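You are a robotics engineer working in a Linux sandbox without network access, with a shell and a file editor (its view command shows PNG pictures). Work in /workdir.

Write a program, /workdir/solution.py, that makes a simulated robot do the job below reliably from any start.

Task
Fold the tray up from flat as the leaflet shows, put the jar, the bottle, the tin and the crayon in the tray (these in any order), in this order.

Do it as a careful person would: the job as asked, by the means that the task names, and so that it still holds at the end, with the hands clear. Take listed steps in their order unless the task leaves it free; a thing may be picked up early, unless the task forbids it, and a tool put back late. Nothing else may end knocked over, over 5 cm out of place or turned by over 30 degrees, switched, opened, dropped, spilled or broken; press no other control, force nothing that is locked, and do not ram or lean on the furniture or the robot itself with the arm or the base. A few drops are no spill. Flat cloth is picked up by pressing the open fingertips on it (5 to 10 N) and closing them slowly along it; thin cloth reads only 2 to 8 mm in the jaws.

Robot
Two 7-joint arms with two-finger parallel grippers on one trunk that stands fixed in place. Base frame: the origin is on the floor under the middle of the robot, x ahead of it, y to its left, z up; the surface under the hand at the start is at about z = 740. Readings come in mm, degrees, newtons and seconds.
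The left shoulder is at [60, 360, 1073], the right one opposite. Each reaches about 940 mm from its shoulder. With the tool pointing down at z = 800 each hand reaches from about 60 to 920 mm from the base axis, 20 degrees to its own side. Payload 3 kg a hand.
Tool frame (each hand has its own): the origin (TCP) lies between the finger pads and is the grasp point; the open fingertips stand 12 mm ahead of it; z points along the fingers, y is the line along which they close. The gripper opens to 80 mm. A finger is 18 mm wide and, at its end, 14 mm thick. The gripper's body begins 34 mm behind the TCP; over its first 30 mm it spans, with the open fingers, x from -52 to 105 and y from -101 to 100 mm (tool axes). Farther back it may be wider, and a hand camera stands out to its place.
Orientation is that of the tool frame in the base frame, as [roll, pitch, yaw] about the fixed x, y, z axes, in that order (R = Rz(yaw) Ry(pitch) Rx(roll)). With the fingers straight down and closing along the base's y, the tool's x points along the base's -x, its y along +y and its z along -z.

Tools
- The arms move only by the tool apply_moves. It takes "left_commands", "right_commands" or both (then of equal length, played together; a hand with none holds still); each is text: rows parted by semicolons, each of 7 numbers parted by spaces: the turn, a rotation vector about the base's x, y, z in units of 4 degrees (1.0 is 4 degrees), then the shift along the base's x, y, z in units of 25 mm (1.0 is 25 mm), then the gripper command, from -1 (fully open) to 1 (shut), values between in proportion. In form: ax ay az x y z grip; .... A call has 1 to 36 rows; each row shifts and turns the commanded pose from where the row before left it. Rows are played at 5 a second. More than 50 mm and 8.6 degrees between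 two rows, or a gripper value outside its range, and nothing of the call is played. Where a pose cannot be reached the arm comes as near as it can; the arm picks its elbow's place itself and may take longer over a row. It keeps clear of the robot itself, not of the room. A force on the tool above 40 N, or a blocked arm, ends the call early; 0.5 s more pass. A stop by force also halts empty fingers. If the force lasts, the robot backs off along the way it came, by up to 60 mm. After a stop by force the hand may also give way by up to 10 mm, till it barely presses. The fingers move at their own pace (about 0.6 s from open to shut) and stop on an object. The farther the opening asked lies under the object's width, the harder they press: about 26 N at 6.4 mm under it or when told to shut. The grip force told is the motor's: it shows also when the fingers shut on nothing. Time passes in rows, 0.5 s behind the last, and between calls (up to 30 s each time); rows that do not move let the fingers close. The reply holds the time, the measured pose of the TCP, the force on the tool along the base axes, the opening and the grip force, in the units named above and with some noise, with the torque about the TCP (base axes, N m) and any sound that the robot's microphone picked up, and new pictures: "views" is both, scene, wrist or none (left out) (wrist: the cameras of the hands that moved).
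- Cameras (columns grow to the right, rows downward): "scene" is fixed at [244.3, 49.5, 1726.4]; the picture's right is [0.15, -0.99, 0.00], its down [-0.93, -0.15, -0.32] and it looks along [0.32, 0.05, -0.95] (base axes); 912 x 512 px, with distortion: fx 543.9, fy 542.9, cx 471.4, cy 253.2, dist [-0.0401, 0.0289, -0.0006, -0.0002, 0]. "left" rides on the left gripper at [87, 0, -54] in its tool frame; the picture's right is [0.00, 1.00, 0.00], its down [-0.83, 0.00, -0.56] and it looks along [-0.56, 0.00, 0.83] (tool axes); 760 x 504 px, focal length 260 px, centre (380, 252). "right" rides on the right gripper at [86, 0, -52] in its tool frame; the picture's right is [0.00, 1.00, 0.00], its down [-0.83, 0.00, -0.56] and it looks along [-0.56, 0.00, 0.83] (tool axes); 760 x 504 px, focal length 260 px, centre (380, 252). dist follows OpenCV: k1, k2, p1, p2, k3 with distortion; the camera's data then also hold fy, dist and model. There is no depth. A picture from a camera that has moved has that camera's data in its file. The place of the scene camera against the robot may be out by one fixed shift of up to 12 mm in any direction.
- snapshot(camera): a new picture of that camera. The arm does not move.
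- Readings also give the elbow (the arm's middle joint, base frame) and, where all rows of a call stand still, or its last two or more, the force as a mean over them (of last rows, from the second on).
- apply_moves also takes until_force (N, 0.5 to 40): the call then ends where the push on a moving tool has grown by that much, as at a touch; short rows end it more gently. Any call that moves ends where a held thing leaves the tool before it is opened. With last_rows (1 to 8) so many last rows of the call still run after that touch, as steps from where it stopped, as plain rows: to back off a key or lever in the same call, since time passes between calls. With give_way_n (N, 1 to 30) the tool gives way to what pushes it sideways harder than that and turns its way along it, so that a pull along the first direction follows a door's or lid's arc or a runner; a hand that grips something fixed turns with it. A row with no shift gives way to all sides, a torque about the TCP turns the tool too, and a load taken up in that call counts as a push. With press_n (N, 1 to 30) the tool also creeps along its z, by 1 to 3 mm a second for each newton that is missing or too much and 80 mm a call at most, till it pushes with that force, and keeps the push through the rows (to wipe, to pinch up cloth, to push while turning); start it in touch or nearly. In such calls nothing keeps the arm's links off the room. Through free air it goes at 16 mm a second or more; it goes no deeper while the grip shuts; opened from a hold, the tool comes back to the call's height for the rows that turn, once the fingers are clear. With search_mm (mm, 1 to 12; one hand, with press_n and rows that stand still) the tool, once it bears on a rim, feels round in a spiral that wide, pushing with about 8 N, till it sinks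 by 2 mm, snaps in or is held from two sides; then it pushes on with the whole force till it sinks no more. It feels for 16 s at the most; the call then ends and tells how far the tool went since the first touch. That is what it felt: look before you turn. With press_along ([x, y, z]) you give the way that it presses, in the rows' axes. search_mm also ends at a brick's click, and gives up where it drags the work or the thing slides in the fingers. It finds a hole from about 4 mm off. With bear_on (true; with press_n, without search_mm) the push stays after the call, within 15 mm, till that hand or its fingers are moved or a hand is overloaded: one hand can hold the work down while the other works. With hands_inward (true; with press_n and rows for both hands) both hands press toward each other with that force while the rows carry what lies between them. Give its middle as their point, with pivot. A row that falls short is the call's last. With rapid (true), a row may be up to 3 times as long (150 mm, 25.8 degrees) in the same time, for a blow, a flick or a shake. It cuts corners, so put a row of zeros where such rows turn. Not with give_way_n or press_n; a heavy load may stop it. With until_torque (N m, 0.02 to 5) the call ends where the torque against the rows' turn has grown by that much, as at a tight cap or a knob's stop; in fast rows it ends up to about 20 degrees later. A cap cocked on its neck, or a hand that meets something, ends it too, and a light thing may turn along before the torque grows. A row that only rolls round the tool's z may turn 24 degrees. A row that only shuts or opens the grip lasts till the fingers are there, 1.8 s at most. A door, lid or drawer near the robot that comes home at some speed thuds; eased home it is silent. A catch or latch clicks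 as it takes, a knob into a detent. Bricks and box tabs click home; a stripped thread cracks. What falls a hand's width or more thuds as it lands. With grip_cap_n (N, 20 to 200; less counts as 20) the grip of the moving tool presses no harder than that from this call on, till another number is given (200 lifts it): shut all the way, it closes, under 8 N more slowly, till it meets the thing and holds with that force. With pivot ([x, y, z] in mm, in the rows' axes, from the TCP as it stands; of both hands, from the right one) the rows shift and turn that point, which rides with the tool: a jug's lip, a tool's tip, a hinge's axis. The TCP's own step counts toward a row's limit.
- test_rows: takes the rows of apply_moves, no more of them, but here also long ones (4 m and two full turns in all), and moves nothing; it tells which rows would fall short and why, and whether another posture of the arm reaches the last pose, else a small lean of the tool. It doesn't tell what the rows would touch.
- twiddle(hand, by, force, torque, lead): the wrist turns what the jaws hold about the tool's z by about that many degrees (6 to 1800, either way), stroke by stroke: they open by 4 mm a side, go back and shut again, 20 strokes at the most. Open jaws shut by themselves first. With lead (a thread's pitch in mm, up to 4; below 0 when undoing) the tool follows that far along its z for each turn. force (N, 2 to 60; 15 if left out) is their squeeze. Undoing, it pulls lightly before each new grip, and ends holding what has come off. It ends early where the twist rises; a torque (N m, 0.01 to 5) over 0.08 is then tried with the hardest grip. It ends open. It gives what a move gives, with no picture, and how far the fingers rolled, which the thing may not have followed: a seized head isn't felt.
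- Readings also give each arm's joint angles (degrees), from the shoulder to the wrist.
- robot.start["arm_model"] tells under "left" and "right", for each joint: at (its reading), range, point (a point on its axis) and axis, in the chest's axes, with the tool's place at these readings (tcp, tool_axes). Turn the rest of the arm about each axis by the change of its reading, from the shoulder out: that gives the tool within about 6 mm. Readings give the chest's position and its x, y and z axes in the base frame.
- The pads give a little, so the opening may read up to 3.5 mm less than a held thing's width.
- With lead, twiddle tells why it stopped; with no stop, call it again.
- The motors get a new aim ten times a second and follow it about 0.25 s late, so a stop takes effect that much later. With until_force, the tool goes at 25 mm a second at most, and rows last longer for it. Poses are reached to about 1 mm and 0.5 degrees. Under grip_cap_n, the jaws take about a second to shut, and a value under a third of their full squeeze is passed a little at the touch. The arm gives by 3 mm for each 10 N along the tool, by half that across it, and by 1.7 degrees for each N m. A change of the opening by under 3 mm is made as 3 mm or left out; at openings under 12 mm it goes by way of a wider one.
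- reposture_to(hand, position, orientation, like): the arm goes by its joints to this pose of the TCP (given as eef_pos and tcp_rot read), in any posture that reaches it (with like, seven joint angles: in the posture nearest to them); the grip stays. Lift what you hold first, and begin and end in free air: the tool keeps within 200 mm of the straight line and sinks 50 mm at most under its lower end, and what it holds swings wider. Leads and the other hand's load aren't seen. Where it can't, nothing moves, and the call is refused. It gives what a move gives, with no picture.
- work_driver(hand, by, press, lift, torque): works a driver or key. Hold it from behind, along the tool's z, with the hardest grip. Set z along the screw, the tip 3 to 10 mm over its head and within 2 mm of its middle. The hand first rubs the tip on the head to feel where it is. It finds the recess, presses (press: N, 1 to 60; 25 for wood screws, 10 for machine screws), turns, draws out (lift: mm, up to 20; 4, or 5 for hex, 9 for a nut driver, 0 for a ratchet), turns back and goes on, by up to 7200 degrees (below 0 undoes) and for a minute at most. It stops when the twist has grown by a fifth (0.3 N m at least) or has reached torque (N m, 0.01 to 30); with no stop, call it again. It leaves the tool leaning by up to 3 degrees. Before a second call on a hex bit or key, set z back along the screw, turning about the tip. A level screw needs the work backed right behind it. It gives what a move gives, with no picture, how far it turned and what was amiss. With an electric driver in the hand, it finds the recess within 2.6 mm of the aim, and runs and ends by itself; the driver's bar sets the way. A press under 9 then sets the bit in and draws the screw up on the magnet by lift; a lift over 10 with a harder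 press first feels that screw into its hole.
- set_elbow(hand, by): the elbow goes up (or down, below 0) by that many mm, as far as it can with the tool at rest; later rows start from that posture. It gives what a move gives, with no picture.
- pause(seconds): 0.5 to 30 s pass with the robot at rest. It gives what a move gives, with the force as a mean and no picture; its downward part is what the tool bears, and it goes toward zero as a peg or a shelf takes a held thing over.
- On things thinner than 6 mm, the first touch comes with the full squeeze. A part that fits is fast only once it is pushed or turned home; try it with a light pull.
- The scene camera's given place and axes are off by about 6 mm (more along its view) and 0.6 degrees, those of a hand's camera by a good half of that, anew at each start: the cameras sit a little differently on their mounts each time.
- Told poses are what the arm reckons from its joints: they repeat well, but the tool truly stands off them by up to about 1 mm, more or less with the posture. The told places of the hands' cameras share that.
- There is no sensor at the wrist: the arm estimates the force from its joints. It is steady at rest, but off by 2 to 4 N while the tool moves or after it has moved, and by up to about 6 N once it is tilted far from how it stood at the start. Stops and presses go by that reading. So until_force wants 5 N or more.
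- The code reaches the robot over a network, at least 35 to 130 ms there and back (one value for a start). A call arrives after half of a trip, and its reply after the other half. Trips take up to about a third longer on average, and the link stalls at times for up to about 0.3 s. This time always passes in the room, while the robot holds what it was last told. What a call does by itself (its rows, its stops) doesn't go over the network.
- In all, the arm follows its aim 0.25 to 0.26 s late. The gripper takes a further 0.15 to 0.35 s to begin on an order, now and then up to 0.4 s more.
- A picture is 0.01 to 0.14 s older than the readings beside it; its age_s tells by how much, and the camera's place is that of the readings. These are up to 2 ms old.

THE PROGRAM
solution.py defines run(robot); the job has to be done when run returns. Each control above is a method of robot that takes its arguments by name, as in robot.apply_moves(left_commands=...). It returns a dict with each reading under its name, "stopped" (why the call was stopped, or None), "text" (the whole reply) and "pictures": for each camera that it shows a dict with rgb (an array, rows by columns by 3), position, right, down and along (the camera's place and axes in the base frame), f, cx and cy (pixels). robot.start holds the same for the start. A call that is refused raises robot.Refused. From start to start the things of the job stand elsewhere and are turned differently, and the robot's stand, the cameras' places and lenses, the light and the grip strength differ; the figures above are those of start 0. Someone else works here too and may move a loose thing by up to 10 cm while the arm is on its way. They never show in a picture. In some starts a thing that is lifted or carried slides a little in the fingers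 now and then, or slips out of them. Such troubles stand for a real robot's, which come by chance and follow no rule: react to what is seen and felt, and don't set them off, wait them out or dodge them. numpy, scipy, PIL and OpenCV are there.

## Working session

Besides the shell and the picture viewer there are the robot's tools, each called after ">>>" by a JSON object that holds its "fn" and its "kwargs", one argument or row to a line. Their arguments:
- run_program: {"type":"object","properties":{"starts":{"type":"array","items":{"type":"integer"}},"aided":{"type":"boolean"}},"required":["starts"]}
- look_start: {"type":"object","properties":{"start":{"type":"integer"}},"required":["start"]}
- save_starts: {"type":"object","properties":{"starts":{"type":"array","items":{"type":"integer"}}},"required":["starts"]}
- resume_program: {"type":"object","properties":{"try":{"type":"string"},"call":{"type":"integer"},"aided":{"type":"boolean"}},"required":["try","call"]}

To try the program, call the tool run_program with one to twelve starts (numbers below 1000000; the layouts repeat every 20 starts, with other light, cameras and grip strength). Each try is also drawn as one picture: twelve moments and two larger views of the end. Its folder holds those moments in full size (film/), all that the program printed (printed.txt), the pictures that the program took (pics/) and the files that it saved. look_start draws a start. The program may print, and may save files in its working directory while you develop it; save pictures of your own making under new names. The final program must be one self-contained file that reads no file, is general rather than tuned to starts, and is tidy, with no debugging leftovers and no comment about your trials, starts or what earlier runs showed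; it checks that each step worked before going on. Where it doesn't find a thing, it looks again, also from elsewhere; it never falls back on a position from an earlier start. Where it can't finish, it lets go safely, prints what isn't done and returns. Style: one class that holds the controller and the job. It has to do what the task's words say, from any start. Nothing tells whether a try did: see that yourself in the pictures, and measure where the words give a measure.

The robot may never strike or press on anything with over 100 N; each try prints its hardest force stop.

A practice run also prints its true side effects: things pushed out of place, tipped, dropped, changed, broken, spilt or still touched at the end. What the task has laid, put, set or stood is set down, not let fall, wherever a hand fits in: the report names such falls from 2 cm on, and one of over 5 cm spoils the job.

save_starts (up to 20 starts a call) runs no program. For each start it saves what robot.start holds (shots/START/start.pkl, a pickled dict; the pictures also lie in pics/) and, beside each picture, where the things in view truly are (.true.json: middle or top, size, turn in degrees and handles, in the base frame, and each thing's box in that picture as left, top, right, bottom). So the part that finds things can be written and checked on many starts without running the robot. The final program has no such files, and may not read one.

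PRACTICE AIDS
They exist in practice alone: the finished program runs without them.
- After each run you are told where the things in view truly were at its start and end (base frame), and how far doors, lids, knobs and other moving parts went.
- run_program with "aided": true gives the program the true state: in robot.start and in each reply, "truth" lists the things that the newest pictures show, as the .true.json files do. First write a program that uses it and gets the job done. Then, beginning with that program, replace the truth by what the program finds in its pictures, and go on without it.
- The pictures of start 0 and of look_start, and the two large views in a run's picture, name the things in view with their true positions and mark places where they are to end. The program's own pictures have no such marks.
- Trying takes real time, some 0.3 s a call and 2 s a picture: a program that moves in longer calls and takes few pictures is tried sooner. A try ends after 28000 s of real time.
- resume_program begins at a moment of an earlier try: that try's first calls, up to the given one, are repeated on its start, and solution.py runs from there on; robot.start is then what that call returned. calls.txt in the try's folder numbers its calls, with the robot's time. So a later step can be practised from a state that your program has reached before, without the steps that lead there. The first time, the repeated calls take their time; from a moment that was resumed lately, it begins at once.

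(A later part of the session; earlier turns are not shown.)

View /workdir/tmp/sc0.jpg

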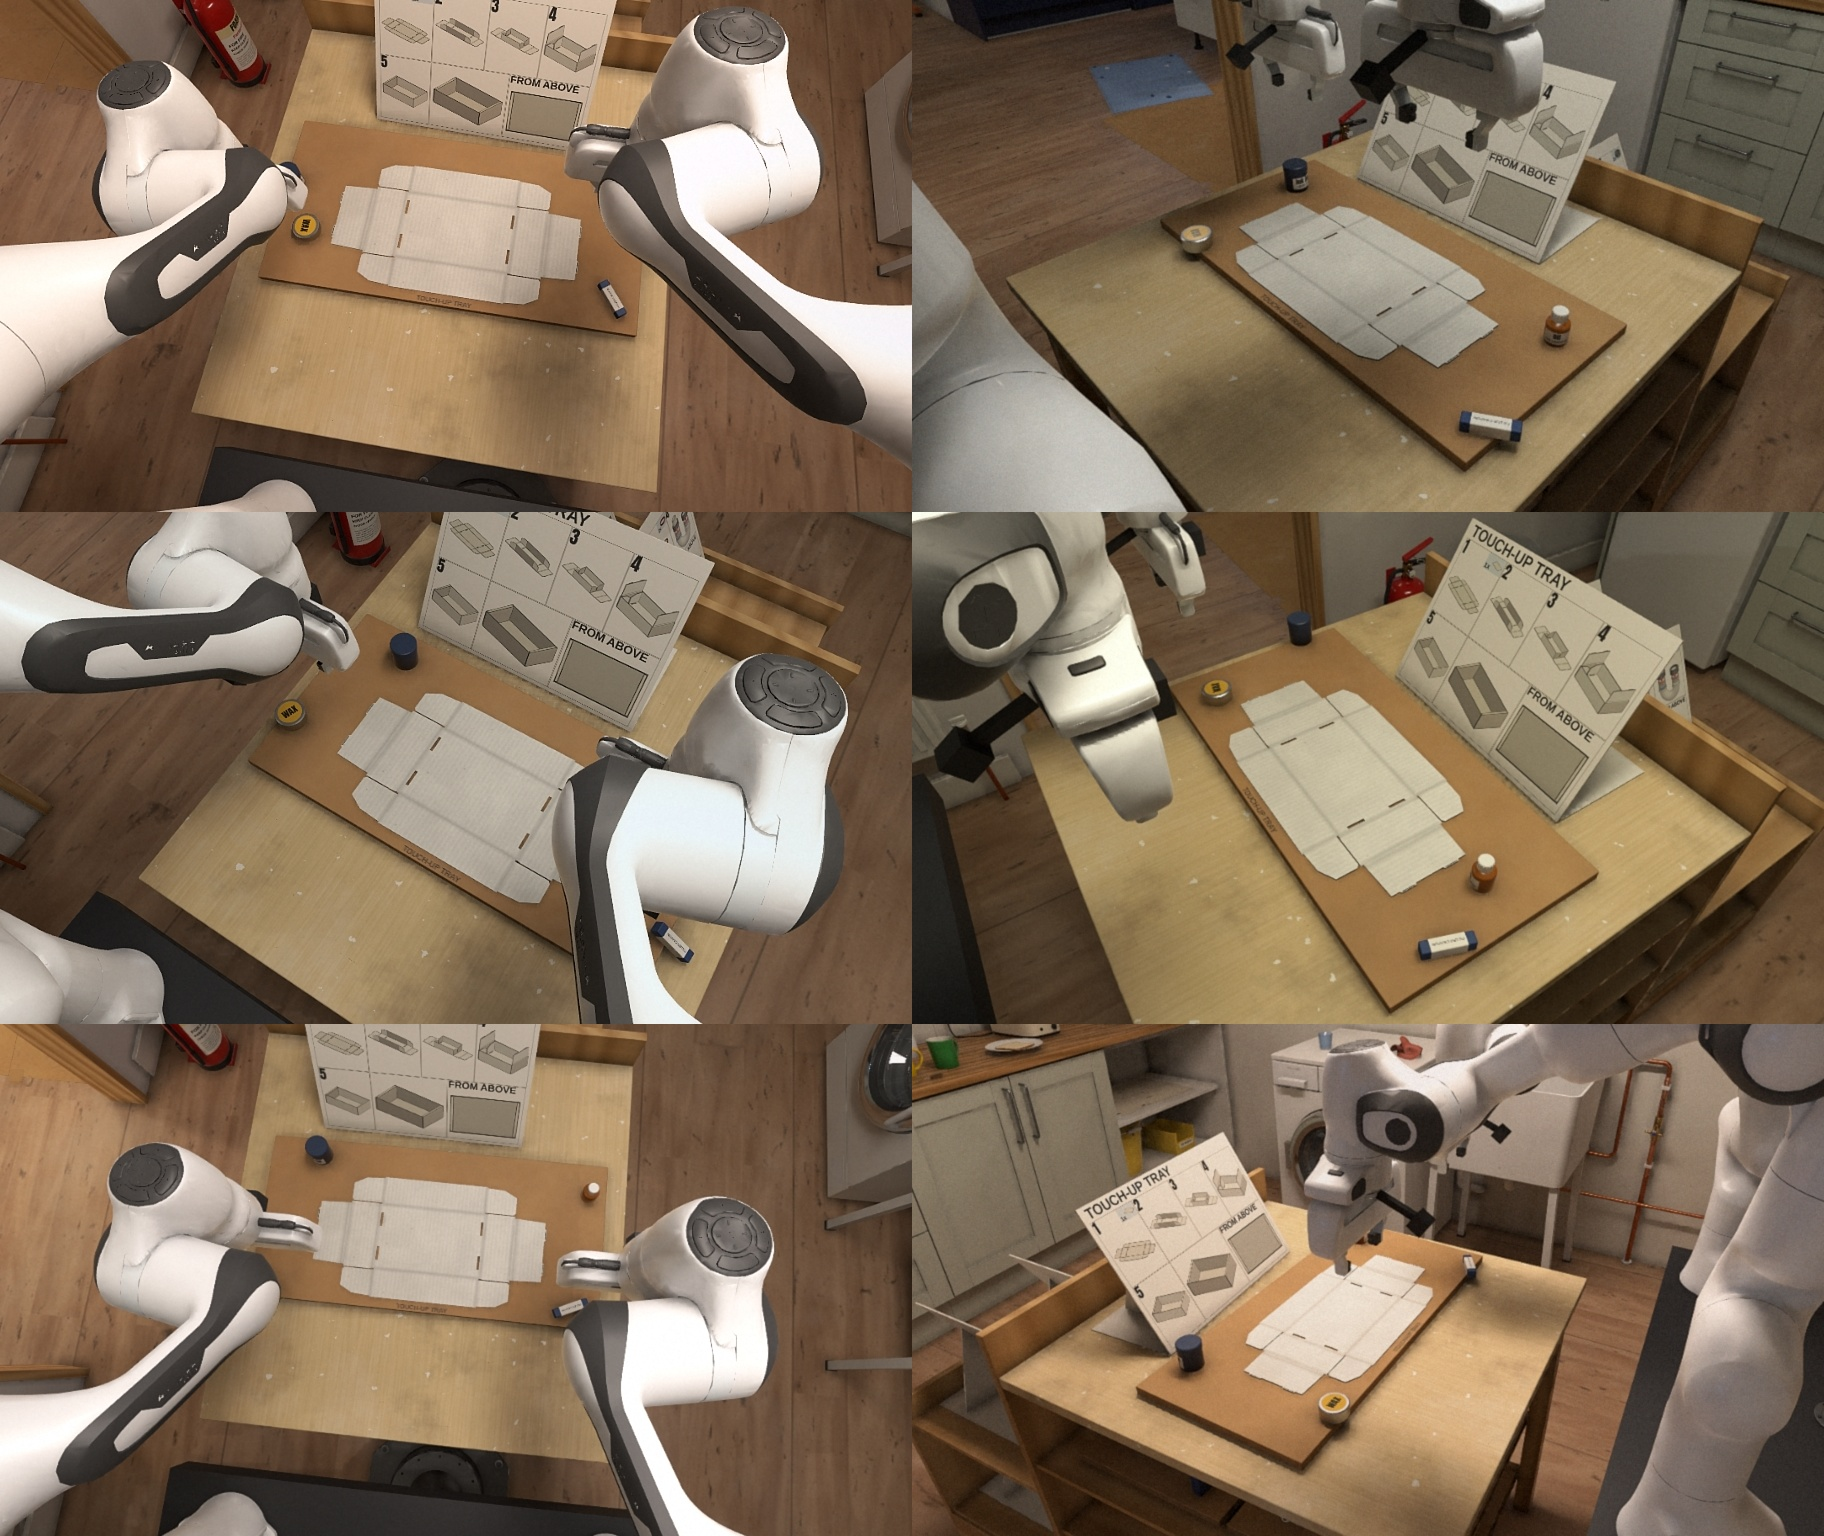

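View /workdir/tmp/sc6.jpg

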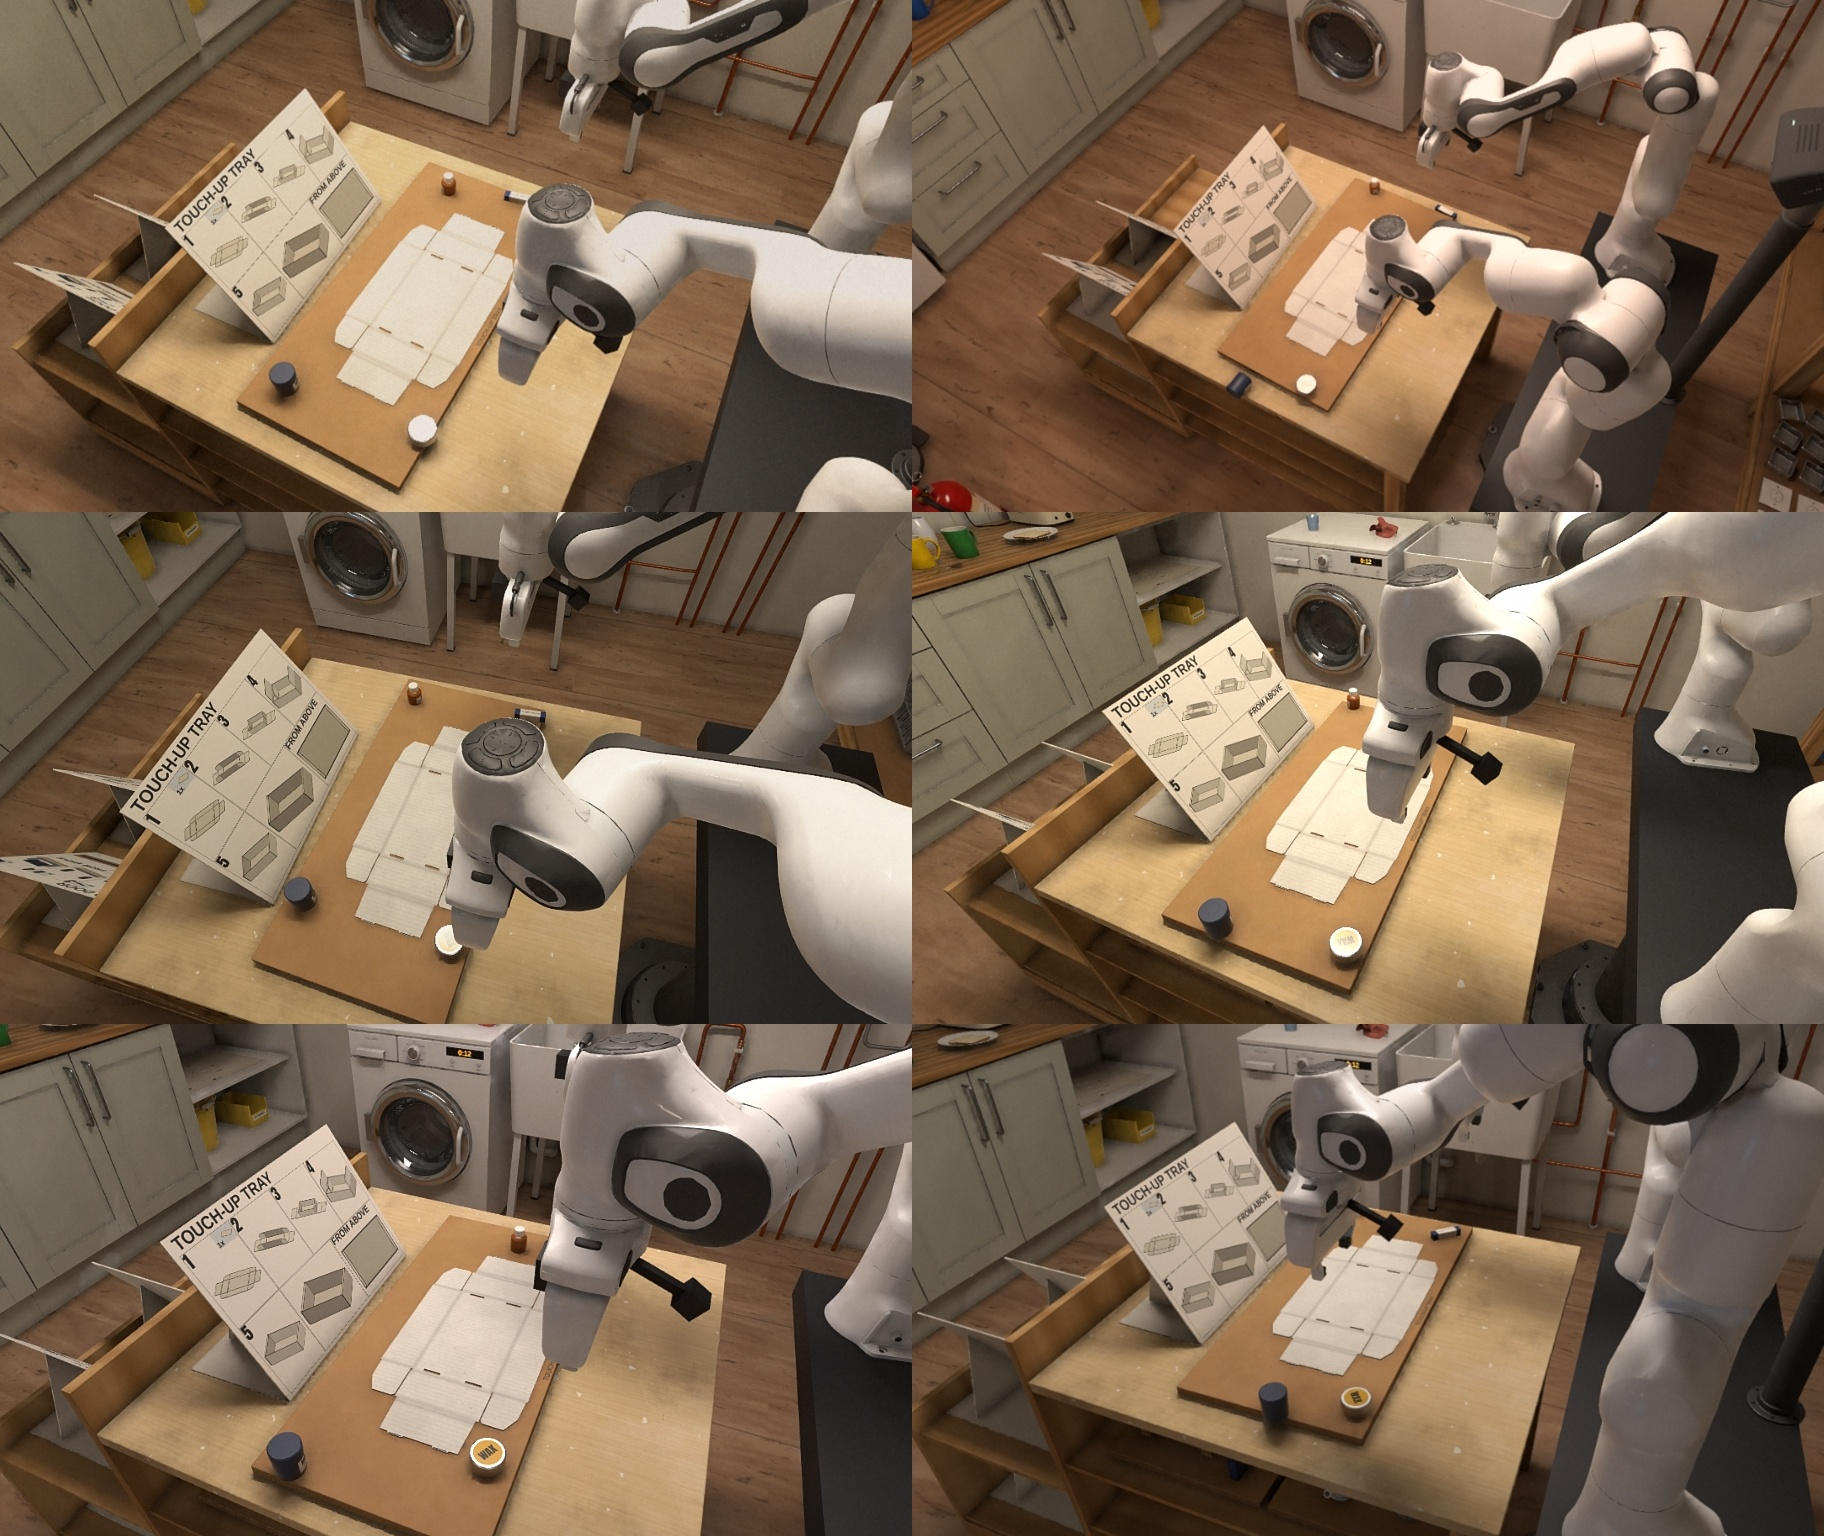

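```bash
cd /workdir; python3 -c "
import cv2, numpy as np, json
a=cv2.imread('shots/3/pics/000_scene.png')[0:320,470:800]
a=cv2.resize(a,None,fx=3.5,fy=3.5,interpolation=cv2.INTER_CUBIC)
cv2.imwrite('tmp/leaf.jpg',a)
for i in range(20):
    for c in ('scene','left','right'):
        for t in json.load(open(f'shots/{i}/pics/000_{c}.true.json'))['things']:
            if 'board' in t['name']: print(i,t); break
T={}
for c in ('scene','left','right'):
    for t in json.load(open(f'shots/4/pics/000_{c}.true.json'))['things']: T[t['name']]=t
for n,t in T.items(): print({k:v for k,v in t.items() if k!='box'})
"
```

```text
1 {'name': 'touch-up tray board', 'centre': [622.0, -43.0, 749.0], 'size': [700.0, 340.0, 18.0], 'yaw': -92.0, 'tilt': 0, 'foot_top_z': [740.0, 758.0], 'box': [248, 160, 715, 472]}
1 {'name': 'touch-up tray board', 'centre': [622.0, -43.0, 749.0], 'size': [700.0, 340.0, 18.0], 'yaw': -92.0, 'tilt': 0, 'foot_top_z': [740.0, 758.0], 'box': [0, 0, 586, 274]}
1 {'name': 'touch-up tray board', 'centre': [622.0, -43.0, 749.0], 'size': [700.0, 340.0, 18.0], 'yaw': -92.0, 'tilt': 0, 'foot_top_z': [740.0, 758.0], 'box': [269, 72, 760, 292]}
3 {'name': 'touch-up tray board', 'centre': [731.0, 117.0, 749.0], 'size': [700.0, 340.0, 18.0], 'yaw': -90.0, 'tilt': 0, 'foot_top_z': [740.0, 758.0], 'box': [257, 116, 687, 501]}
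3 {'name': 'touch-up tray board', 'centre': [731.0, 117.0, 749.0], 'size': [700.0, 340.0, 18.0], 'yaw': -90.0, 'tilt': 0, 'foot_top_z': [740.0, 758.0], 'box': [0, 145, 503, 344]}
3 {'name': 'touch-up tray board', 'centre': [731.0, 117.0, 749.0], 'size': [700.0, 340.0, 18.0], 'yaw': -90.0, 'tilt': 0, 'foot_top_z': [740.0, 758.0], 'box': [280, 236, 686, 360]}
4 {'name': 'touch-up tray board', 'centre': [683.0, 41.0, 749.0], 'size': [700.0, 340.0, 18.0], 'yaw': -90.0, 'tilt': 0, 'foot_top_z': [740.0, 758.0], 'box': [256, 111, 608, 304]}
4 {'name': 'touch-up tray board', 'centre': [683.0, 41.0, 749.0], 'size': [700.0, 340.0, 18.0], 'yaw': -90.0, 'tilt': 0, 'foot_top_z': [740.0, 758.0], 'box': [0, 99, 505, 320]}
4 {'name': 'touch-up tray board', 'centre': [683.0, 41.0, 749.0], 'size': [700.0, 340.0, 18.0], 'yaw': -90.0, 'tilt': 0, 'foot_top_z': [740.0, 758.0], 'box': [347, 111, 760, 303]}
7 {'name': 'touch-up tray board', 'centre': [719.0, 93.0, 749.0], 'size': [700.0, 340.0, 18.0], 'yaw': -92.0, 'tilt': 0, 'foot_top_z': [740.0, 758.0], 'box': [304, 177, 541, 413]}
7 {'name': 'touch-up tray board', 'centre': [719.0, 93.0, 749.0], 'size': [700.0, 340.0, 18.0], 'yaw': -92.0, 'tilt': 0, 'foot_top_z': [740.0, 758.0], 'box': [0, 190, 511, 357]}
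7 {'name': 'touch-up tray board', 'centre': [719.0, 93.0, 749.0], 'size': [700.0, 340.0, 18.0], 'yaw': -92.0, 'tilt': 0, 'foot_top_z': [740.0, 758.0], 'box': [322, 113, 760, 312]}
12 {'name': 'touch-up tray board', 'centre': [673.0, 97.0, 749.0], 'size': [700.0, 340.0, 18.0], 'yaw': -91.0, 'tilt': 0, 'foot_top_z': [740.0, 758.0], 'box': [196, 162, 654, 398]}
12 {'name': 'touch-up tray board', 'centre': [673.0, 97.0, 749.0], 'size': [700.0, 340.0, 18.0], 'yaw': -91.0, 'tilt': 0, 'foot_top_z': [740.0, 758.0], 'box': [0, 140, 459, 315]}
12 {'name': 'touch-up tray board', 'centre': [673.0, 97.0, 749.0], 'size': [700.0, 340.0, 18.0], 'yaw': -91.0, 'tilt': 0, 'foot_top_z': [740.0, 758.0], 'box': [256, 3, 760, 279]}
{'name': 'tray', 'centre': [658.0, 41.0, 759.0], 'size': [216.0, 133.0, 3.0], 'yaw': -90.0, 'tilt': 0, 'foot_top_z': [758.0, 761.0]}
{'name': 'jar', 'centre': [817.0, 283.0, 784.0], 'size': [45.0, 45.0, 52.0], 'yaw': -125.0, 'tilt': 0, 'foot_top_z': [758.0, 809.0]}
{'name': 'tray inside', 'top': [662.0, 41.0, 761.0], 'size': [172.0, 106.0], 'yaw': -90.0}
{'name': 'bottle', 'centre': [786.0, -271.0, 784.0], 'size': [33.0, 33.0, 52.0], 'yaw': 117.0, 'tilt': 0, 'foot_top_z': [758.0, 810.0]}
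{'name': 'tin', 'centre': [533.0, 359.0, 770.0], 'size': [50.0, 50.0, 24.0], 'yaw': 179.0, 'tilt': 0, 'foot_top_z': [758.0, 781.0]}
{'name': 'crayon', 'centre': [551.0, -250.0, 767.0], 'size': [70.0, 18.0, 18.0], 'yaw': 115.0, 'tilt': 0, 'foot_top_z': [758.0, 776.0]}
{'name': 'tray left inner wall', 'centre': [658.0, 243.0, 759.0], 'handles': [[658.0, 263.0, 759.0]], 'moves': 'turns', 'axis': [1.0, 0.0, 0.0], 'pivot': [658.0, 214.0, 759.0], 'now': 0.0, 'shut_open': [90.0, 0.0]}
{'name': 'tray left front ear', 'centre': [564.0, 176.0, 759.0], 'handles': [[568.0, 200.0, 759.0]], 'moves': 'turns', 'axis': [1.0, 0.0, 0.0], 'pivot': [562.0, 146.0, 759.0], 'now': 0.0, 'shut_open': [90.0, 0.0]}
{'name': 'tray left wall top', 'centre': [658.0, 211.0, 759.0], 'moves': 'turns', 'axis': [1.0, 0.0, 0.0], 'pivot': [658.0, 207.0, 759.0], 'now': 0.0, 'shut_open': [90.0, 0.0]}
{'name': 'tray left outer wall', 'centre': [658.0, 179.0, 759.0], 'moves': 'turns', 'axis': [1.0, 0.0, 0.0], 'pivot': [658.0, 149.0, 759.0], 'now': 0.0, 'shut_open': [90.0, 0.0]}
{'name': 'tray left back ear', 'centre': [752.0, 176.0, 759.0], 'handles': [[748.0, 200.0, 759.0]], 'moves': 'turns', 'axis': [1.0, 0.0, 0.0], 'pivot': [754.0, 146.0, 759.0], 'now': 0.0, 'shut_open': [90.0, 0.0]}
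{'name': 'tray front wall', 'centre': [562.0, 41.0, 759.0], 'moves': 'turns', 'axis': [0.0, 1.0, 0.0], 'pivot': [592.0, 41.0, 759.0], 'now': 0.0, 'shut_open': [90.0, 0.0]}
{'name': 'tray right inner wall', 'centre': [658.0, -161.0, 759.0], 'handles': [[658.0, -181.0, 759.0]], 'moves': 'turns', 'axis': [-1.0, 0.0, 0.0], 'pivot': [658.0, -132.0, 759.0], 'now': 0.0, 'shut_open': [90.0, 0.0]}
{'name': 'touch-up tray board', 'centre': [683.0, 41.0, 749.0], 'size': [700.0, 340.0, 18.0], 'yaw': -90.0, 'tilt': 0, 'foot_top_z': [740.0, 758.0]}
{'name': 'tray right front ear', 'centre': [564.0, -94.0, 759.0], 'handles': [[568.0, -118.0, 759.0]], 'moves': 'turns', 'axis': [-1.0, 0.0, 0.0], 'pivot': [562.0, -64.0, 759.0], 'now': 0.0, 'shut_open': [90.0, 0.0]}
{'name': 'tray right wall top', 'centre': [658.0, -129.0, 759.0], 'moves': 'turns', 'axis': [-1.0, 0.0, 0.0], 'pivot': [658.0, -125.0, 759.0], 'now': 0.0, 'shut_open': [90.0, 0.0]}
```

View /workdir/tmp/leaf.jpg

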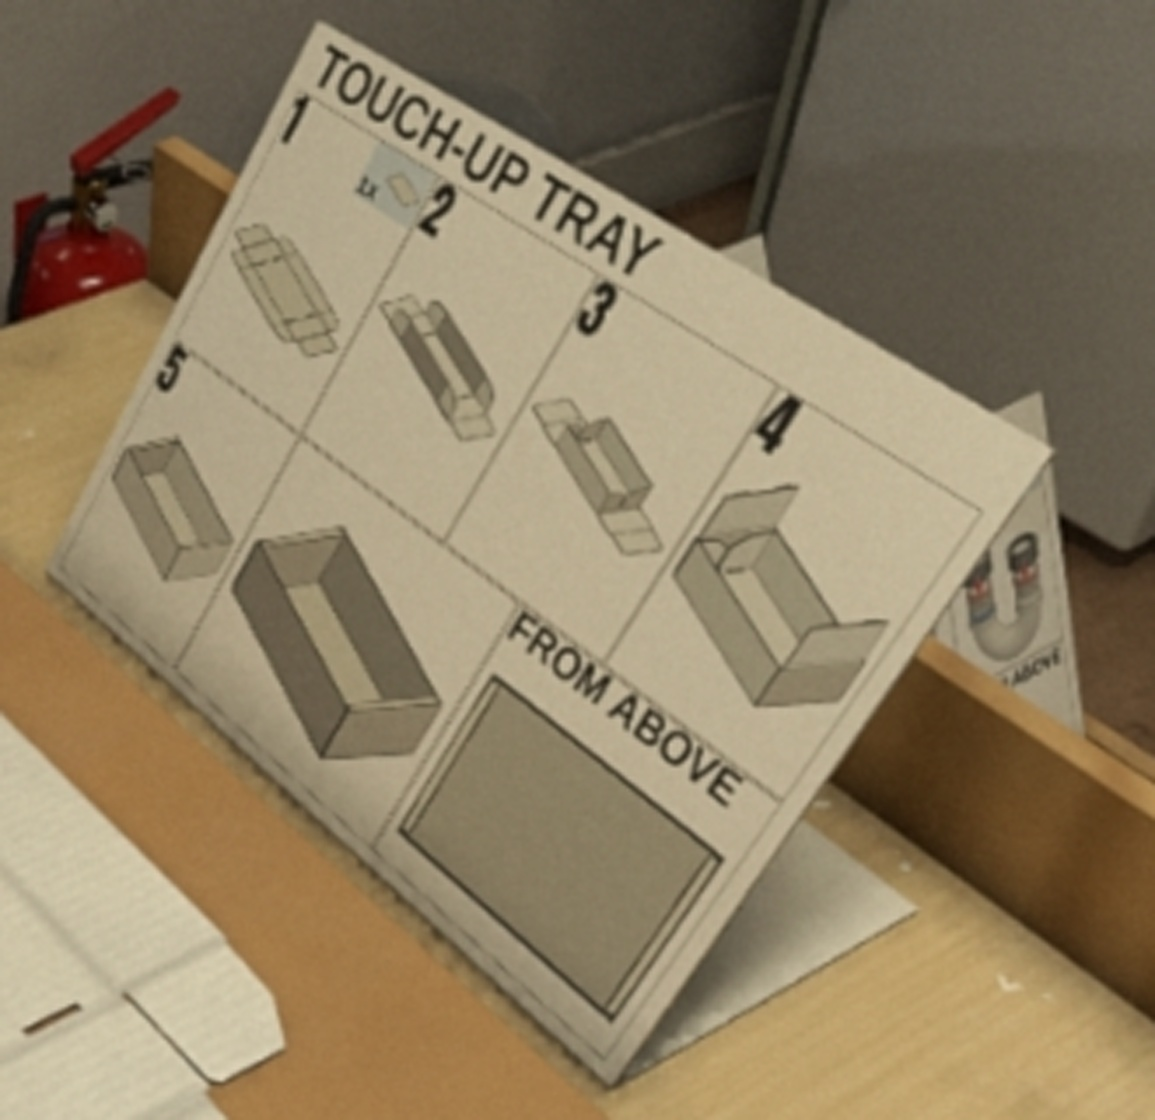

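```bash
cd /workdir; cat > solution.py <<'EOF'
import os, sys, numpy as np, cv2, pickle
from scipy.spatial.transform import Rotation as Rot
def rpy(a): return Rot.from_euler('xyz',a,degrees=True)
class Dev:
    def __init__(s,robot):
        s.r=robot; s.last=robot.start
        s.p={h:np.array(s.last[h+'_eef_pos'],float) for h in ('left','right')}
        s.R={h:rpy(s.last[h+'_tcp_rot']) for h in ('left','right')}
        s.g={'left':-1,'right':-1}
    def go(s,views='none',step=30,**kw):
        n=1; extra={k:v for k,v in kw.items() if k not in('left','right')}
        T={h:kw[h] for h in ('left','right') if h in kw}
        for h,(p,R,g) in T.items():
            n=max(n,int(np.ceil(np.linalg.norm(np.array(p)-s.p[h])/step)),int(np.ceil(np.degrees((R*s.R[h].inv()).magnitude())/7)))
        cmd={}
        for h,(p,R,g) in T.items():
            d=(np.array(p)-s.p[h])/n/25; a=np.degrees((R*s.R[h].inv()).as_rotvec())/n/4
            cmd[h+'_commands']='; '.join([' '.join('%.4f'%v for v in (*a,*d,g))]*n)
            s.p[h]=np.array(p,float); s.R[h]=R; s.g[h]=g
        s.last=s.r.apply_moves(views=views,**cmd,**extra)
        return s.last
def frame(z,y):
    z=np.array(z,float);z/=np.linalg.norm(z);y=np.array(y,float);y-=z*(y@z);y/=np.linalg.norm(y)
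    return Rot.from_matrix(np.c_[np.cross(y,z),y,z])
def run(robot):
    print(os.getcwd(), os.listdir('.'), os.path.exists('/workdir/shots'), [m for m in dir(robot) if m[0]!='_'])
    d=Dev(robot)
    D=frame([0,0,-1],[0,1,0])
    # camera straight down above the blank
    L=frame([-0.56,0,-0.83],[0,1,0])
    r=d.go(left=([560,150,950],L,-1),right=([560,-250,1050],D,-1),views='both'); print(r['text'])
    print(r.keys()); print(r.get('truth'))
    r=d.go(left=([540,290,830],L,-1),views='wrist'); print(r['text'])
    r=d.go(left=([720,150,960],frame([0.2,0,-1],[0,1,0]),-1),views='wrist'); print(r['text'])
    # look at the left hand with the right camera
    r=d.go(left=([560,200,950],D,-1))
    r=d.go(right=([560,-20,1000],frame([0,0.6,-0.8],[-1,0,0]),-1),views='both'); print(r['text'])
    r=d.go(left=([560,200,950],frame([0,0,-1],[1,0,0]),-1),views='both'); 
    r=robot.snapshot(camera='right'); print(r['text'])
    r=d.go(left=([560,130,960],frame([0,0,-1],[1,0,0]),1),views='none'); 
    r=robot.snapshot(camera='right'); print(r['text'])
EOF
```

```text
(no output)
```

>>> {"fn": "run_program", "kwargs": {
  "starts": [0],
  "aided": true
}}

```text
start 0: the program ran to its end; ended at 18 s after 9 calls; force stops 0; side effects: none; picture: runs/002_start0/film.png
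truly, at the start (base frame, mm): tray middle [610.0, 150.0, 759.0], turned -90.0 degrees; jar middle [660.0, 481.0, 784.0], turned -46.0 degrees; tray inside top [614.0, 150.0, 761.0], turned -90.0 degrees; bottle middle [771.0, -107.0, 784.0], turned 103.0 degrees; tin middle [570.0, 428.0, 770.0], turned -179.0 degrees; crayon middle [523.0, -148.0, 767.0], turned 35.0 degrees; tray left inner wall middle [610.0, 352.0, 759.0], turned to 0.0 degrees (shut 90.0, open 0.0); tray left wall top middle [610.0, 320.0, 759.0], turned to 0.0 degrees (shut 90.0, open 0.0); tray left front ear middle [516.0, 285.0, 759.0], turned to 0.0 degrees (shut 90.0, open 0.0); tray left outer wall middle [610.0, 287.0, 759.0], turned to 0.0 degrees (shut 90.0, open 0.0); tray right inner wall middle [610.0, -52.0, 759.0], turned to 0.0 degrees (shut 90.0, open 0.0); tray left back ear middle [704.0, 285.0, 759.0], turned to 0.0 degrees (shut 90.0, open 0.0); tray right wall top middle [610.0, -20.0, 759.0], turned to 0.0 degrees (shut 90.0, open 0.0); tray right outer wall middle [610.0, 12.0, 759.0], turned to 0.0 degrees (shut 90.0, open 0.0); tray right front ear middle [516.0, 15.0, 759.0], turned to 0.0 degrees (shut 90.0, open 0.0); tray front wall middle [514.0, 150.0, 759.0], turned to 0.0 degrees (shut 90.0, open 0.0)
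truly, at the end (base frame, mm): tray middle [610.0, 150.0, 759.0], turned -90.0 degrees; jar middle [660.0, 481.0, 784.0], turned -46.0 degrees; tray inside top [614.0, 150.0, 761.0], turned -90.0 degrees; tin middle [570.0, 428.0, 770.0], turned -179.0 degrees; crayon middle [523.0, -148.0, 767.0], turned 35.0 degrees; tray front wall middle [514.0, 150.0, 759.0], turned to 0.0 degrees (shut 90.0, open 0.0); touch-up tray board middle [635.0, 150.0, 749.0], turned -90.0 degrees; tray right front ear middle [516.0, 15.0, 759.0], turned to 0.0 degrees (shut 90.0, open 0.0); tray right outer wall middle [610.0, 12.0, 759.0], turned to 0.0 degrees (shut 90.0, open 0.0); tray right wall top middle [610.0, -20.0, 759.0], turned to 0.0 degrees (shut 90.0, open 0.0); tray right inner wall middle [610.0, -52.0, 759.0], turned to 0.0 degrees (shut 90.0, open 0.0); tray back wall middle [706.0, 150.0, 759.0], turned to 0.0 degrees (shut 90.0, open 0.0); tray left front ear middle [516.0, 285.0, 759.0], turned to 0.0 degrees (shut 90.0, open 0.0); tray left outer wall middle [610.0, 287.0, 759.0], turned to 0.0 degrees (shut 90.0, open 0.0); tray right back ear middle [704.0, 15.0, 759.0], turned to 0.0 degrees (shut 90.0, open 0.0); tray left wall top middle [610.0, 320.0, 759.0], turned to 0.0 degrees (shut 90.0, open 0.0)
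truly, parts that move: tray left inner wall turns from 90 (shut) to 0 (open) degrees: 0 at the start, 0 to 0 on the way, 0 at the end; tray left wall top turns from 90 (shut) to 0 (open) degrees: 0 at the start, 0 to 0 on the way, 0 at the end; tray left front ear turns from 90 (shut) to 0 (open) degrees: 0 at the start, 0 to 0 on the way, 0 at the end; tray left outer wall turns from 90 (shut) to 0 (open) degrees: 0 at the start, 0 to 0 on the way, 0 at the end; tray right inner wall turns from 90 (shut) to 0 (open) degrees: 0 at the start, 0 to 0 on the way, 0 at the end; tray left back ear turns from 90 (shut) to 0 (open) degrees: 0 at the start, 0 to 0 on the way, 0 at the end; tray right wall top turns from 90 (shut) to 0 (open) degrees: 0 at the start, 0 to 0 on the way, 0 at the end; tray right outer wall turns from 90 (shut) to 0 (open) degrees: 0 at the start, 0 to 0 on the way, 0 at the end
: [704.0, 285.0, 759.0], 'handles': [[700.0, 309.0, 759.0]], 'moves': 'turns', 'axis': [1.0, 0.0, 0.0], 'pivot': [706.0, 255.0, 759.0], 'now': 0.0, 'shut_open': [90.0, 0.0]}]
time_s: 4.7
left_eef_pos: [539.6, 290.3, 829.7]
left_tcp_rot: [179.9, -34.1, -179.7]
left_wrist_force: [-0.3, -0.4, -1.9]
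left_wrist_torque: [0.11, -0.15, -0.11]
left_opening: 79.9
left_grasp_force: 0.0
left_joint angles: [-1.3, 30.1, 8.7, 113.0, -0.1, 71.0, 7.8]
left_elbow: [288.9, 353.0, 1304.9]
right_eef_pos: [559.9, -250.2, 1050.0]
right_tcp_rot: [-180.0, 0.0, -180.0]
right_wrist_force: [1.0, 1.9, 2.1]
right_wrist_torque: [-0.16, 0.07, 0.02]
right_opening: 79.9
right_grasp_force: 0.1
right_joint angles: [14.8, -4.8, -2.4, 127.4, -0.2, 57.4, 12.6]
right_elbow: [115.0, -348.9, 1394.9]
left joints allow a turn about the tool's z of: [250.0, -120.0]
chest position: [0.0, -0.1, 1073.2]
chest axes: [[1.0, 0.0, 0.0], [0.0, 1.0, 0.0001], [0.0, -0.0001, 1.0]]
time_s: 7.1
left_eef_pos: [719.4, 149.4, 960.2]
left_tcp_rot: [179.8, 11.1, -179.9]
left_wrist_force: [-0.5, 0.9, 0.6]
left_wrist_torque: [-0.14, -0.04, -0.03]
left_opening: 79.9
left_grasp_force: 0.1
left_joint angles: [11.3, 26.8, 7.8, 101.3, -10.7, 42.1, 25.4]
left_elbow: [269.0, 307.0, 1317.8]
right_eef_pos: [559.8, -250.0, 1050.1]
right_tcp_rot: [-180.0, 0.0, -180.0]
right_wrist_force: [1.4, -1.2, 1.1]
right_wrist_torque: [0.18, 0.04, 0.03]
right_opening: 79.9
right_grasp_force: 0.1
right_joint angles: [14.8, -4.8, -2.3, 127.4, -0.3, 57.4, 12.6]
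right_elbow: [115.0, -348.9, 1394.9]
left joints allow a turn about the tool's z of: [260.0, -130.0]
chest position: [-0.1, 0.1, 1073.2]
chest axes: [[1.0, 0.0, 0.0001], [0.0, 1.0, -0.0001], [-0.0001, 0.0001, 1.0]]
time_s: 12.4
left_eef_pos: [558.9, 199.5, 949.3]
left_tcp_rot: [179.9, 0.0, -179.9]
left_wrist_force: [1.2, -2.2, -0.7]
left_wrist_torque: [0.23, 0.03, -0.05]
left_opening: 79.9
left_grasp_force: 0.1
left_joint angles: [7.4, 5.7, 10.5, 131.1, -1.6, 43.3, 19.1]
left_elbow: [169.0, 331.0, 1379.0]
right_eef_pos: [560.2, -20.7, 1000.3]
right_tcp_rot: [-179.7, 36.8, -89.8]
right_wrist_force: [1.2, 0.4, 3.6]
right_wrist_torque: [-0.36, 0.02, 0.17]
right_opening: 79.9
right_grasp_force: 0.0
right_joint angles: [23.9, 9.2, 5.2, 123.1, 51.8, 40.5, -99.7]
right_elbow: [177.0, -300.2, 1371.9]
right joints allow a turn about the tool's z of: [220.0, -110.0]
chest position: [-0.1, -0.1, 1073.2]
chest axes: [[1.0, 0.0001, 0.0001], [-0.0001, 1.0, 0.0001], [-0.0001, -0.0001, 1.0]]
taken
taken
```

```bash
cd /workdir; ls -R runs | head -60; head -c 2500 runs/002_start0/printed.txt; cat runs/002_start0/calls.txt | cut -c1-200
```

```text
runs:
002_start0

runs/002_start0:
calls.txt
film
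film.png
pics
printed.txt
solution.py

runs/002_start0/film:
00_0s.png
01_0s.png
02_3s.png
03_3s.png
04_9s.png
05_9s.png
06_12s.png
07_12s.png
08_16s.png
09_16s.png
10_18s.png
11_18s.png

runs/002_start0/pics:
000_left.json
000_left.png
000_right.json
000_right.png
000_scene.json
000_scene.png
001_left.json
001_left.png
001_right.json
001_right.png
001_scene.json
001_scene.png
002_left.json
002_left.png
003_left.json
003_left.png
006_right.json
006_right.png
006_scene.json
006_scene.png
007_left.json
007_left.png
007_scene.json
007_scene.png
008_right.json
008_right.png
010_right.json
010_right.png
/workdir/runs/002_start0 ['.link', 'solution.py', 'printed.txt', 'pics'] True ['Refused', 'start']
time_s: 2.6
left_eef_pos: [559.1, 150.1, 949.4]
left_tcp_rot: [179.6, -34.1, -179.6]
left_wrist_force: [0.4, -2.5, -2.3]
left_wrist_torque: [0.36, 0.03, -0.28]
left_opening: 79.9
left_grasp_force: 0.2
left_joint angles: [6.1, 26.9, 14.8, 98.8, 5.0, 87.2, 19.9]
left_elbow: [270.9, 316.1, 1319.0]
right_eef_pos: [559.8, -250.2, 1050.2]
right_tcp_rot: [179.9, 0.1, -180.0]
right_wrist_force: [0.7, 1.4, 2.1]
right_wrist_torque: [-0.09, 0.08, 0.0]
right_opening: 79.9
right_grasp_force: 0.0
right_joint angles: [14.8, -4.8, -2.4, 127.5, -0.2, 57.3, 12.5]
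right_elbow: [114.1, -349.1, 1395.2]
left joints allow a turn about the tool's z of: [270.0, -100.0]
right joints allow a turn about the tool's z of: [100.0, -220.0]
chest position: [0.0, -0.0, 1073.2]
chest axes: [[1.0, -0.0001, 0.0], [0.0001, 1.0, 0.0], [0.0, 0.0, 1.0]]
dict_keys(['stopped', 'text', 'time_s', 'left_eef_pos', 'left_tcp_rot', 'left_wrist_force', 'left_wrist_torque', 'left_opening', 'left_grasp_force', 'left_joint angles', 'left_elbow', 'right_eef_pos', 'right_tcp_rot', 'right_wrist_force', 'right_wrist_torque', 'right_opening', 'right_grasp_force', 'right_joint angles', 'right_elbow', "left joints allow a turn about the tool's z of", "right joints allow a turn about the tool's z of", 'chest position', 'chest axes', 'truth', 'pictures'])
[{'name': 'tray', 'centre': [610.0, 150.0, 759.0], 'size': [216.0, 133.0, 3.0], 'yaw': -90.0, 'tilt': 0, 'foot_top_z': [758.0, 761.0]}, {'name': 'jar', 'centre': [660.0, 481.0, 784.0], 'size': [45.0, 45.0, 52.0], 'yaw': -46.0, 'tilt': 0, 'foot_top_z': [758.0, 809.0]}, {'name': 'tray inside', 'top': [614.0, 150.0, 761.0], 'size': [172.0, 106.0], 'yaw': -90.0}, {'name': 'bottle', 'centre': [771.0, -107.0, 784.0], 'size': [33.0, 33.0, 52.0], 'yaw': 103.0, 'tilt': 0, 'foot_top_z': [758.0, 810.0]}, {'name': 'tin', 'centre': [570.0, 428.0, 770.0], 'size': [50.0, 50.0, 24.0], 'yaw': -179.0, 'tilt': 0, 'foot_top_z': [758.0, 781.0]}, {'name': 'crayon', 'centre': [523.0, -148.0, 767.0], 'size': [70.0, 18.0, 18.0], 'yaw': 35.0, 'tilt': 0, 'foot_top_z': [758.0, 776.0]}, {'name': 'tray front wall', 'centre': [514.0, 150.0, 759.0], 'moves': 'turns', 'axis': [0.0, 1.0, 0.0], 'pivot': [544.0, 150.0, 759.0], 'now': 0.0, 'shut_open': [90.0, 0.0]}, {'name': 'touch-up tray board', 'centre': [635.0, 150.0, 749.0], 'size': [700.0, 340.0, 18.0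], 'yaw': -90.0, 'tilt': 0, 'foot_top_z': [740.0,1 2.6 s apply_moves
2 4.7 s apply_moves
3 7.1 s apply_moves
4 9.0 s apply_moves
5 12.4 s apply_moves
6 15.7 s apply_moves
7 15.8 s snapshot
8 17.5 s apply_moves
9 17.7 s snapshot
```

View /workdir/runs/002_start0/pics/002_left.png

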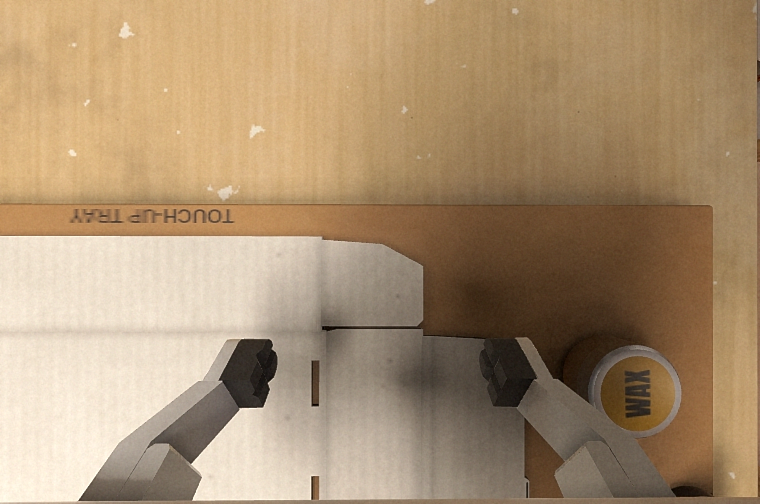

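View /workdir/runs/002_start0/pics/003_left.png

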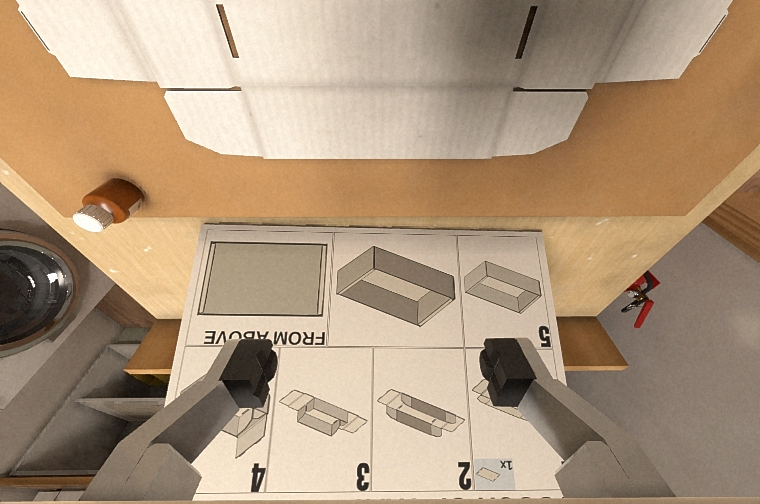

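```bash
cd /workdir/runs/002_start0/pics; python3 -c "
import cv2,numpy as np
a=[cv2.imread(f) for f in ['001_left.png','006_right.png','008_right.png','010_right.png']]
cv2.imwrite('/workdir/tmp/a.jpg',np.vstack([np.hstack(a[:2]),np.hstack(a[2:])]))"
```

```text
(no output)
```

View /workdir/tmp/a.jpg

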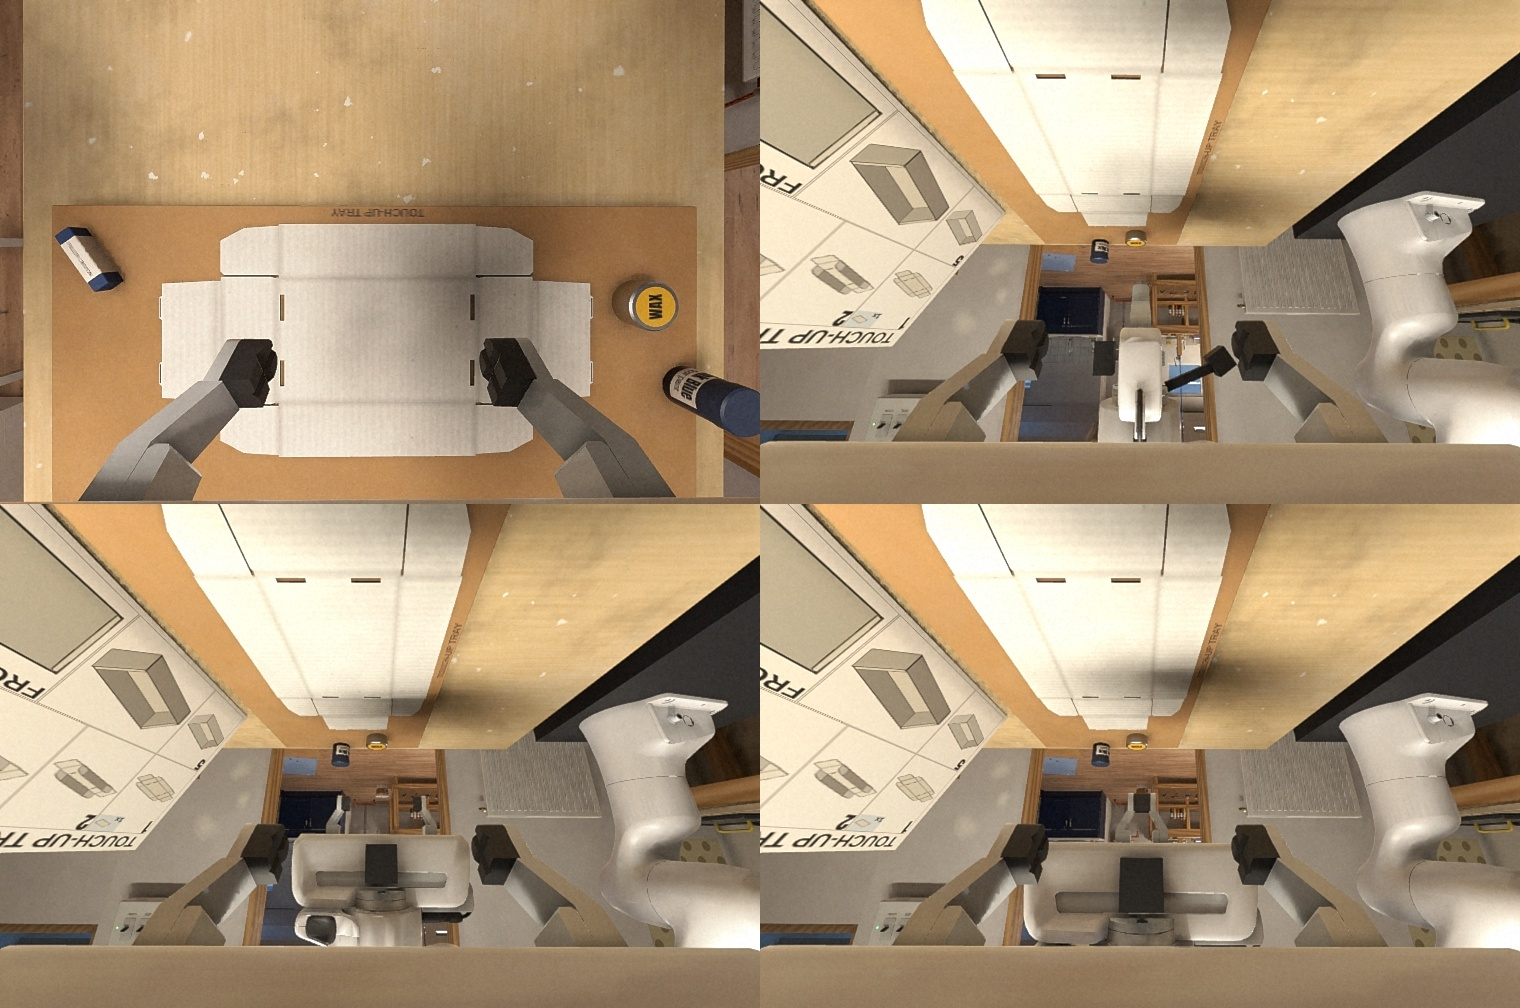

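```bash
cd /workdir; cat > vis.py <<'EOF'
import cv2, numpy as np, json
def load(path):
    c=json.load(open(path+'.json')); c={k:(np.array(v,float) if isinstance(v,list) else v) for k,v in c.items()}
    c['rgb']=cv2.imread(path+'.png')[:,:,::-1].copy(); return c
def project(c,P):
    d=np.asarray(P,float)-c['position']; z=d@c['along']; z=np.where(z>1,z,np.nan)
    x=d@c['right']/z; y=d@c['down']/z
    if 'dist' in c:
        k1,k2,p1,p2,k3=c['dist']; r=x*x+y*y; g=1+k1*r+k2*r*r+k3*r**3
        x,y=x*g+2*p1*x*y+p2*(r+2*x*x), y*g+p1*(r+2*y*y)+2*p2*x*y
    return np.stack([c['cx']+c['f']*x,c['cy']+c.get('fy',c['f'])*y],-1)
def rect(c,x0,x1,y0,y1,z,s):
    X,Y=np.meshgrid(np.arange(x1,x0,-1/s),np.arange(y1,y0,-1/s),indexing='ij')
    uv=np.nan_to_num(project(c,np.stack([X,Y,0*X+z],-1)),nan=-9).astype(np.float32)
    return cv2.remap(c['rgb'],uv[...,0],uv[...,1],cv2.INTER_CUBIC)
EOF
python3 -c "
from vis import *
c=load('runs/002_start0/pics/001_left')
im=rect(c,610-140,610+140,150-250,150+250,761,3.5)[:,:,::-1].copy()
for k in range(-240,250,20):
    x=int((250-k)*3.5); cv2.line(im,(x,0),(x,12),(255,0,0),1); cv2.putText(im,str(k),(x-14,25),0,0.4,(255,0,0),1)
for k in range(-120,140,20):
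    x=int((140-k)*3.5); cv2.line(im,(0,x),(12,x),(255,0,0),1); cv2.putText(im,str(k),(14,x+4),0,0.4,(255,0,0),1)
cv2.imwrite('tmp/a.jpg',im)
a=cv2.imread('runs/002_start0/pics/010_right.png')[270:370,330:430]; b=cv2.imread('runs/002_start0/pics/008_right.png')[270:370,320:440];c=cv2.imread('runs/002_start0/pics/006_right.png')[270:370,330:430]
cv2.imwrite('tmp/b.jpg',cv2.resize(np.hstack([a,b,c]),None,fx=4.5,fy=4.5,interpolation=cv2.INTER_CUBIC))
"
```

```text
(no output)
```

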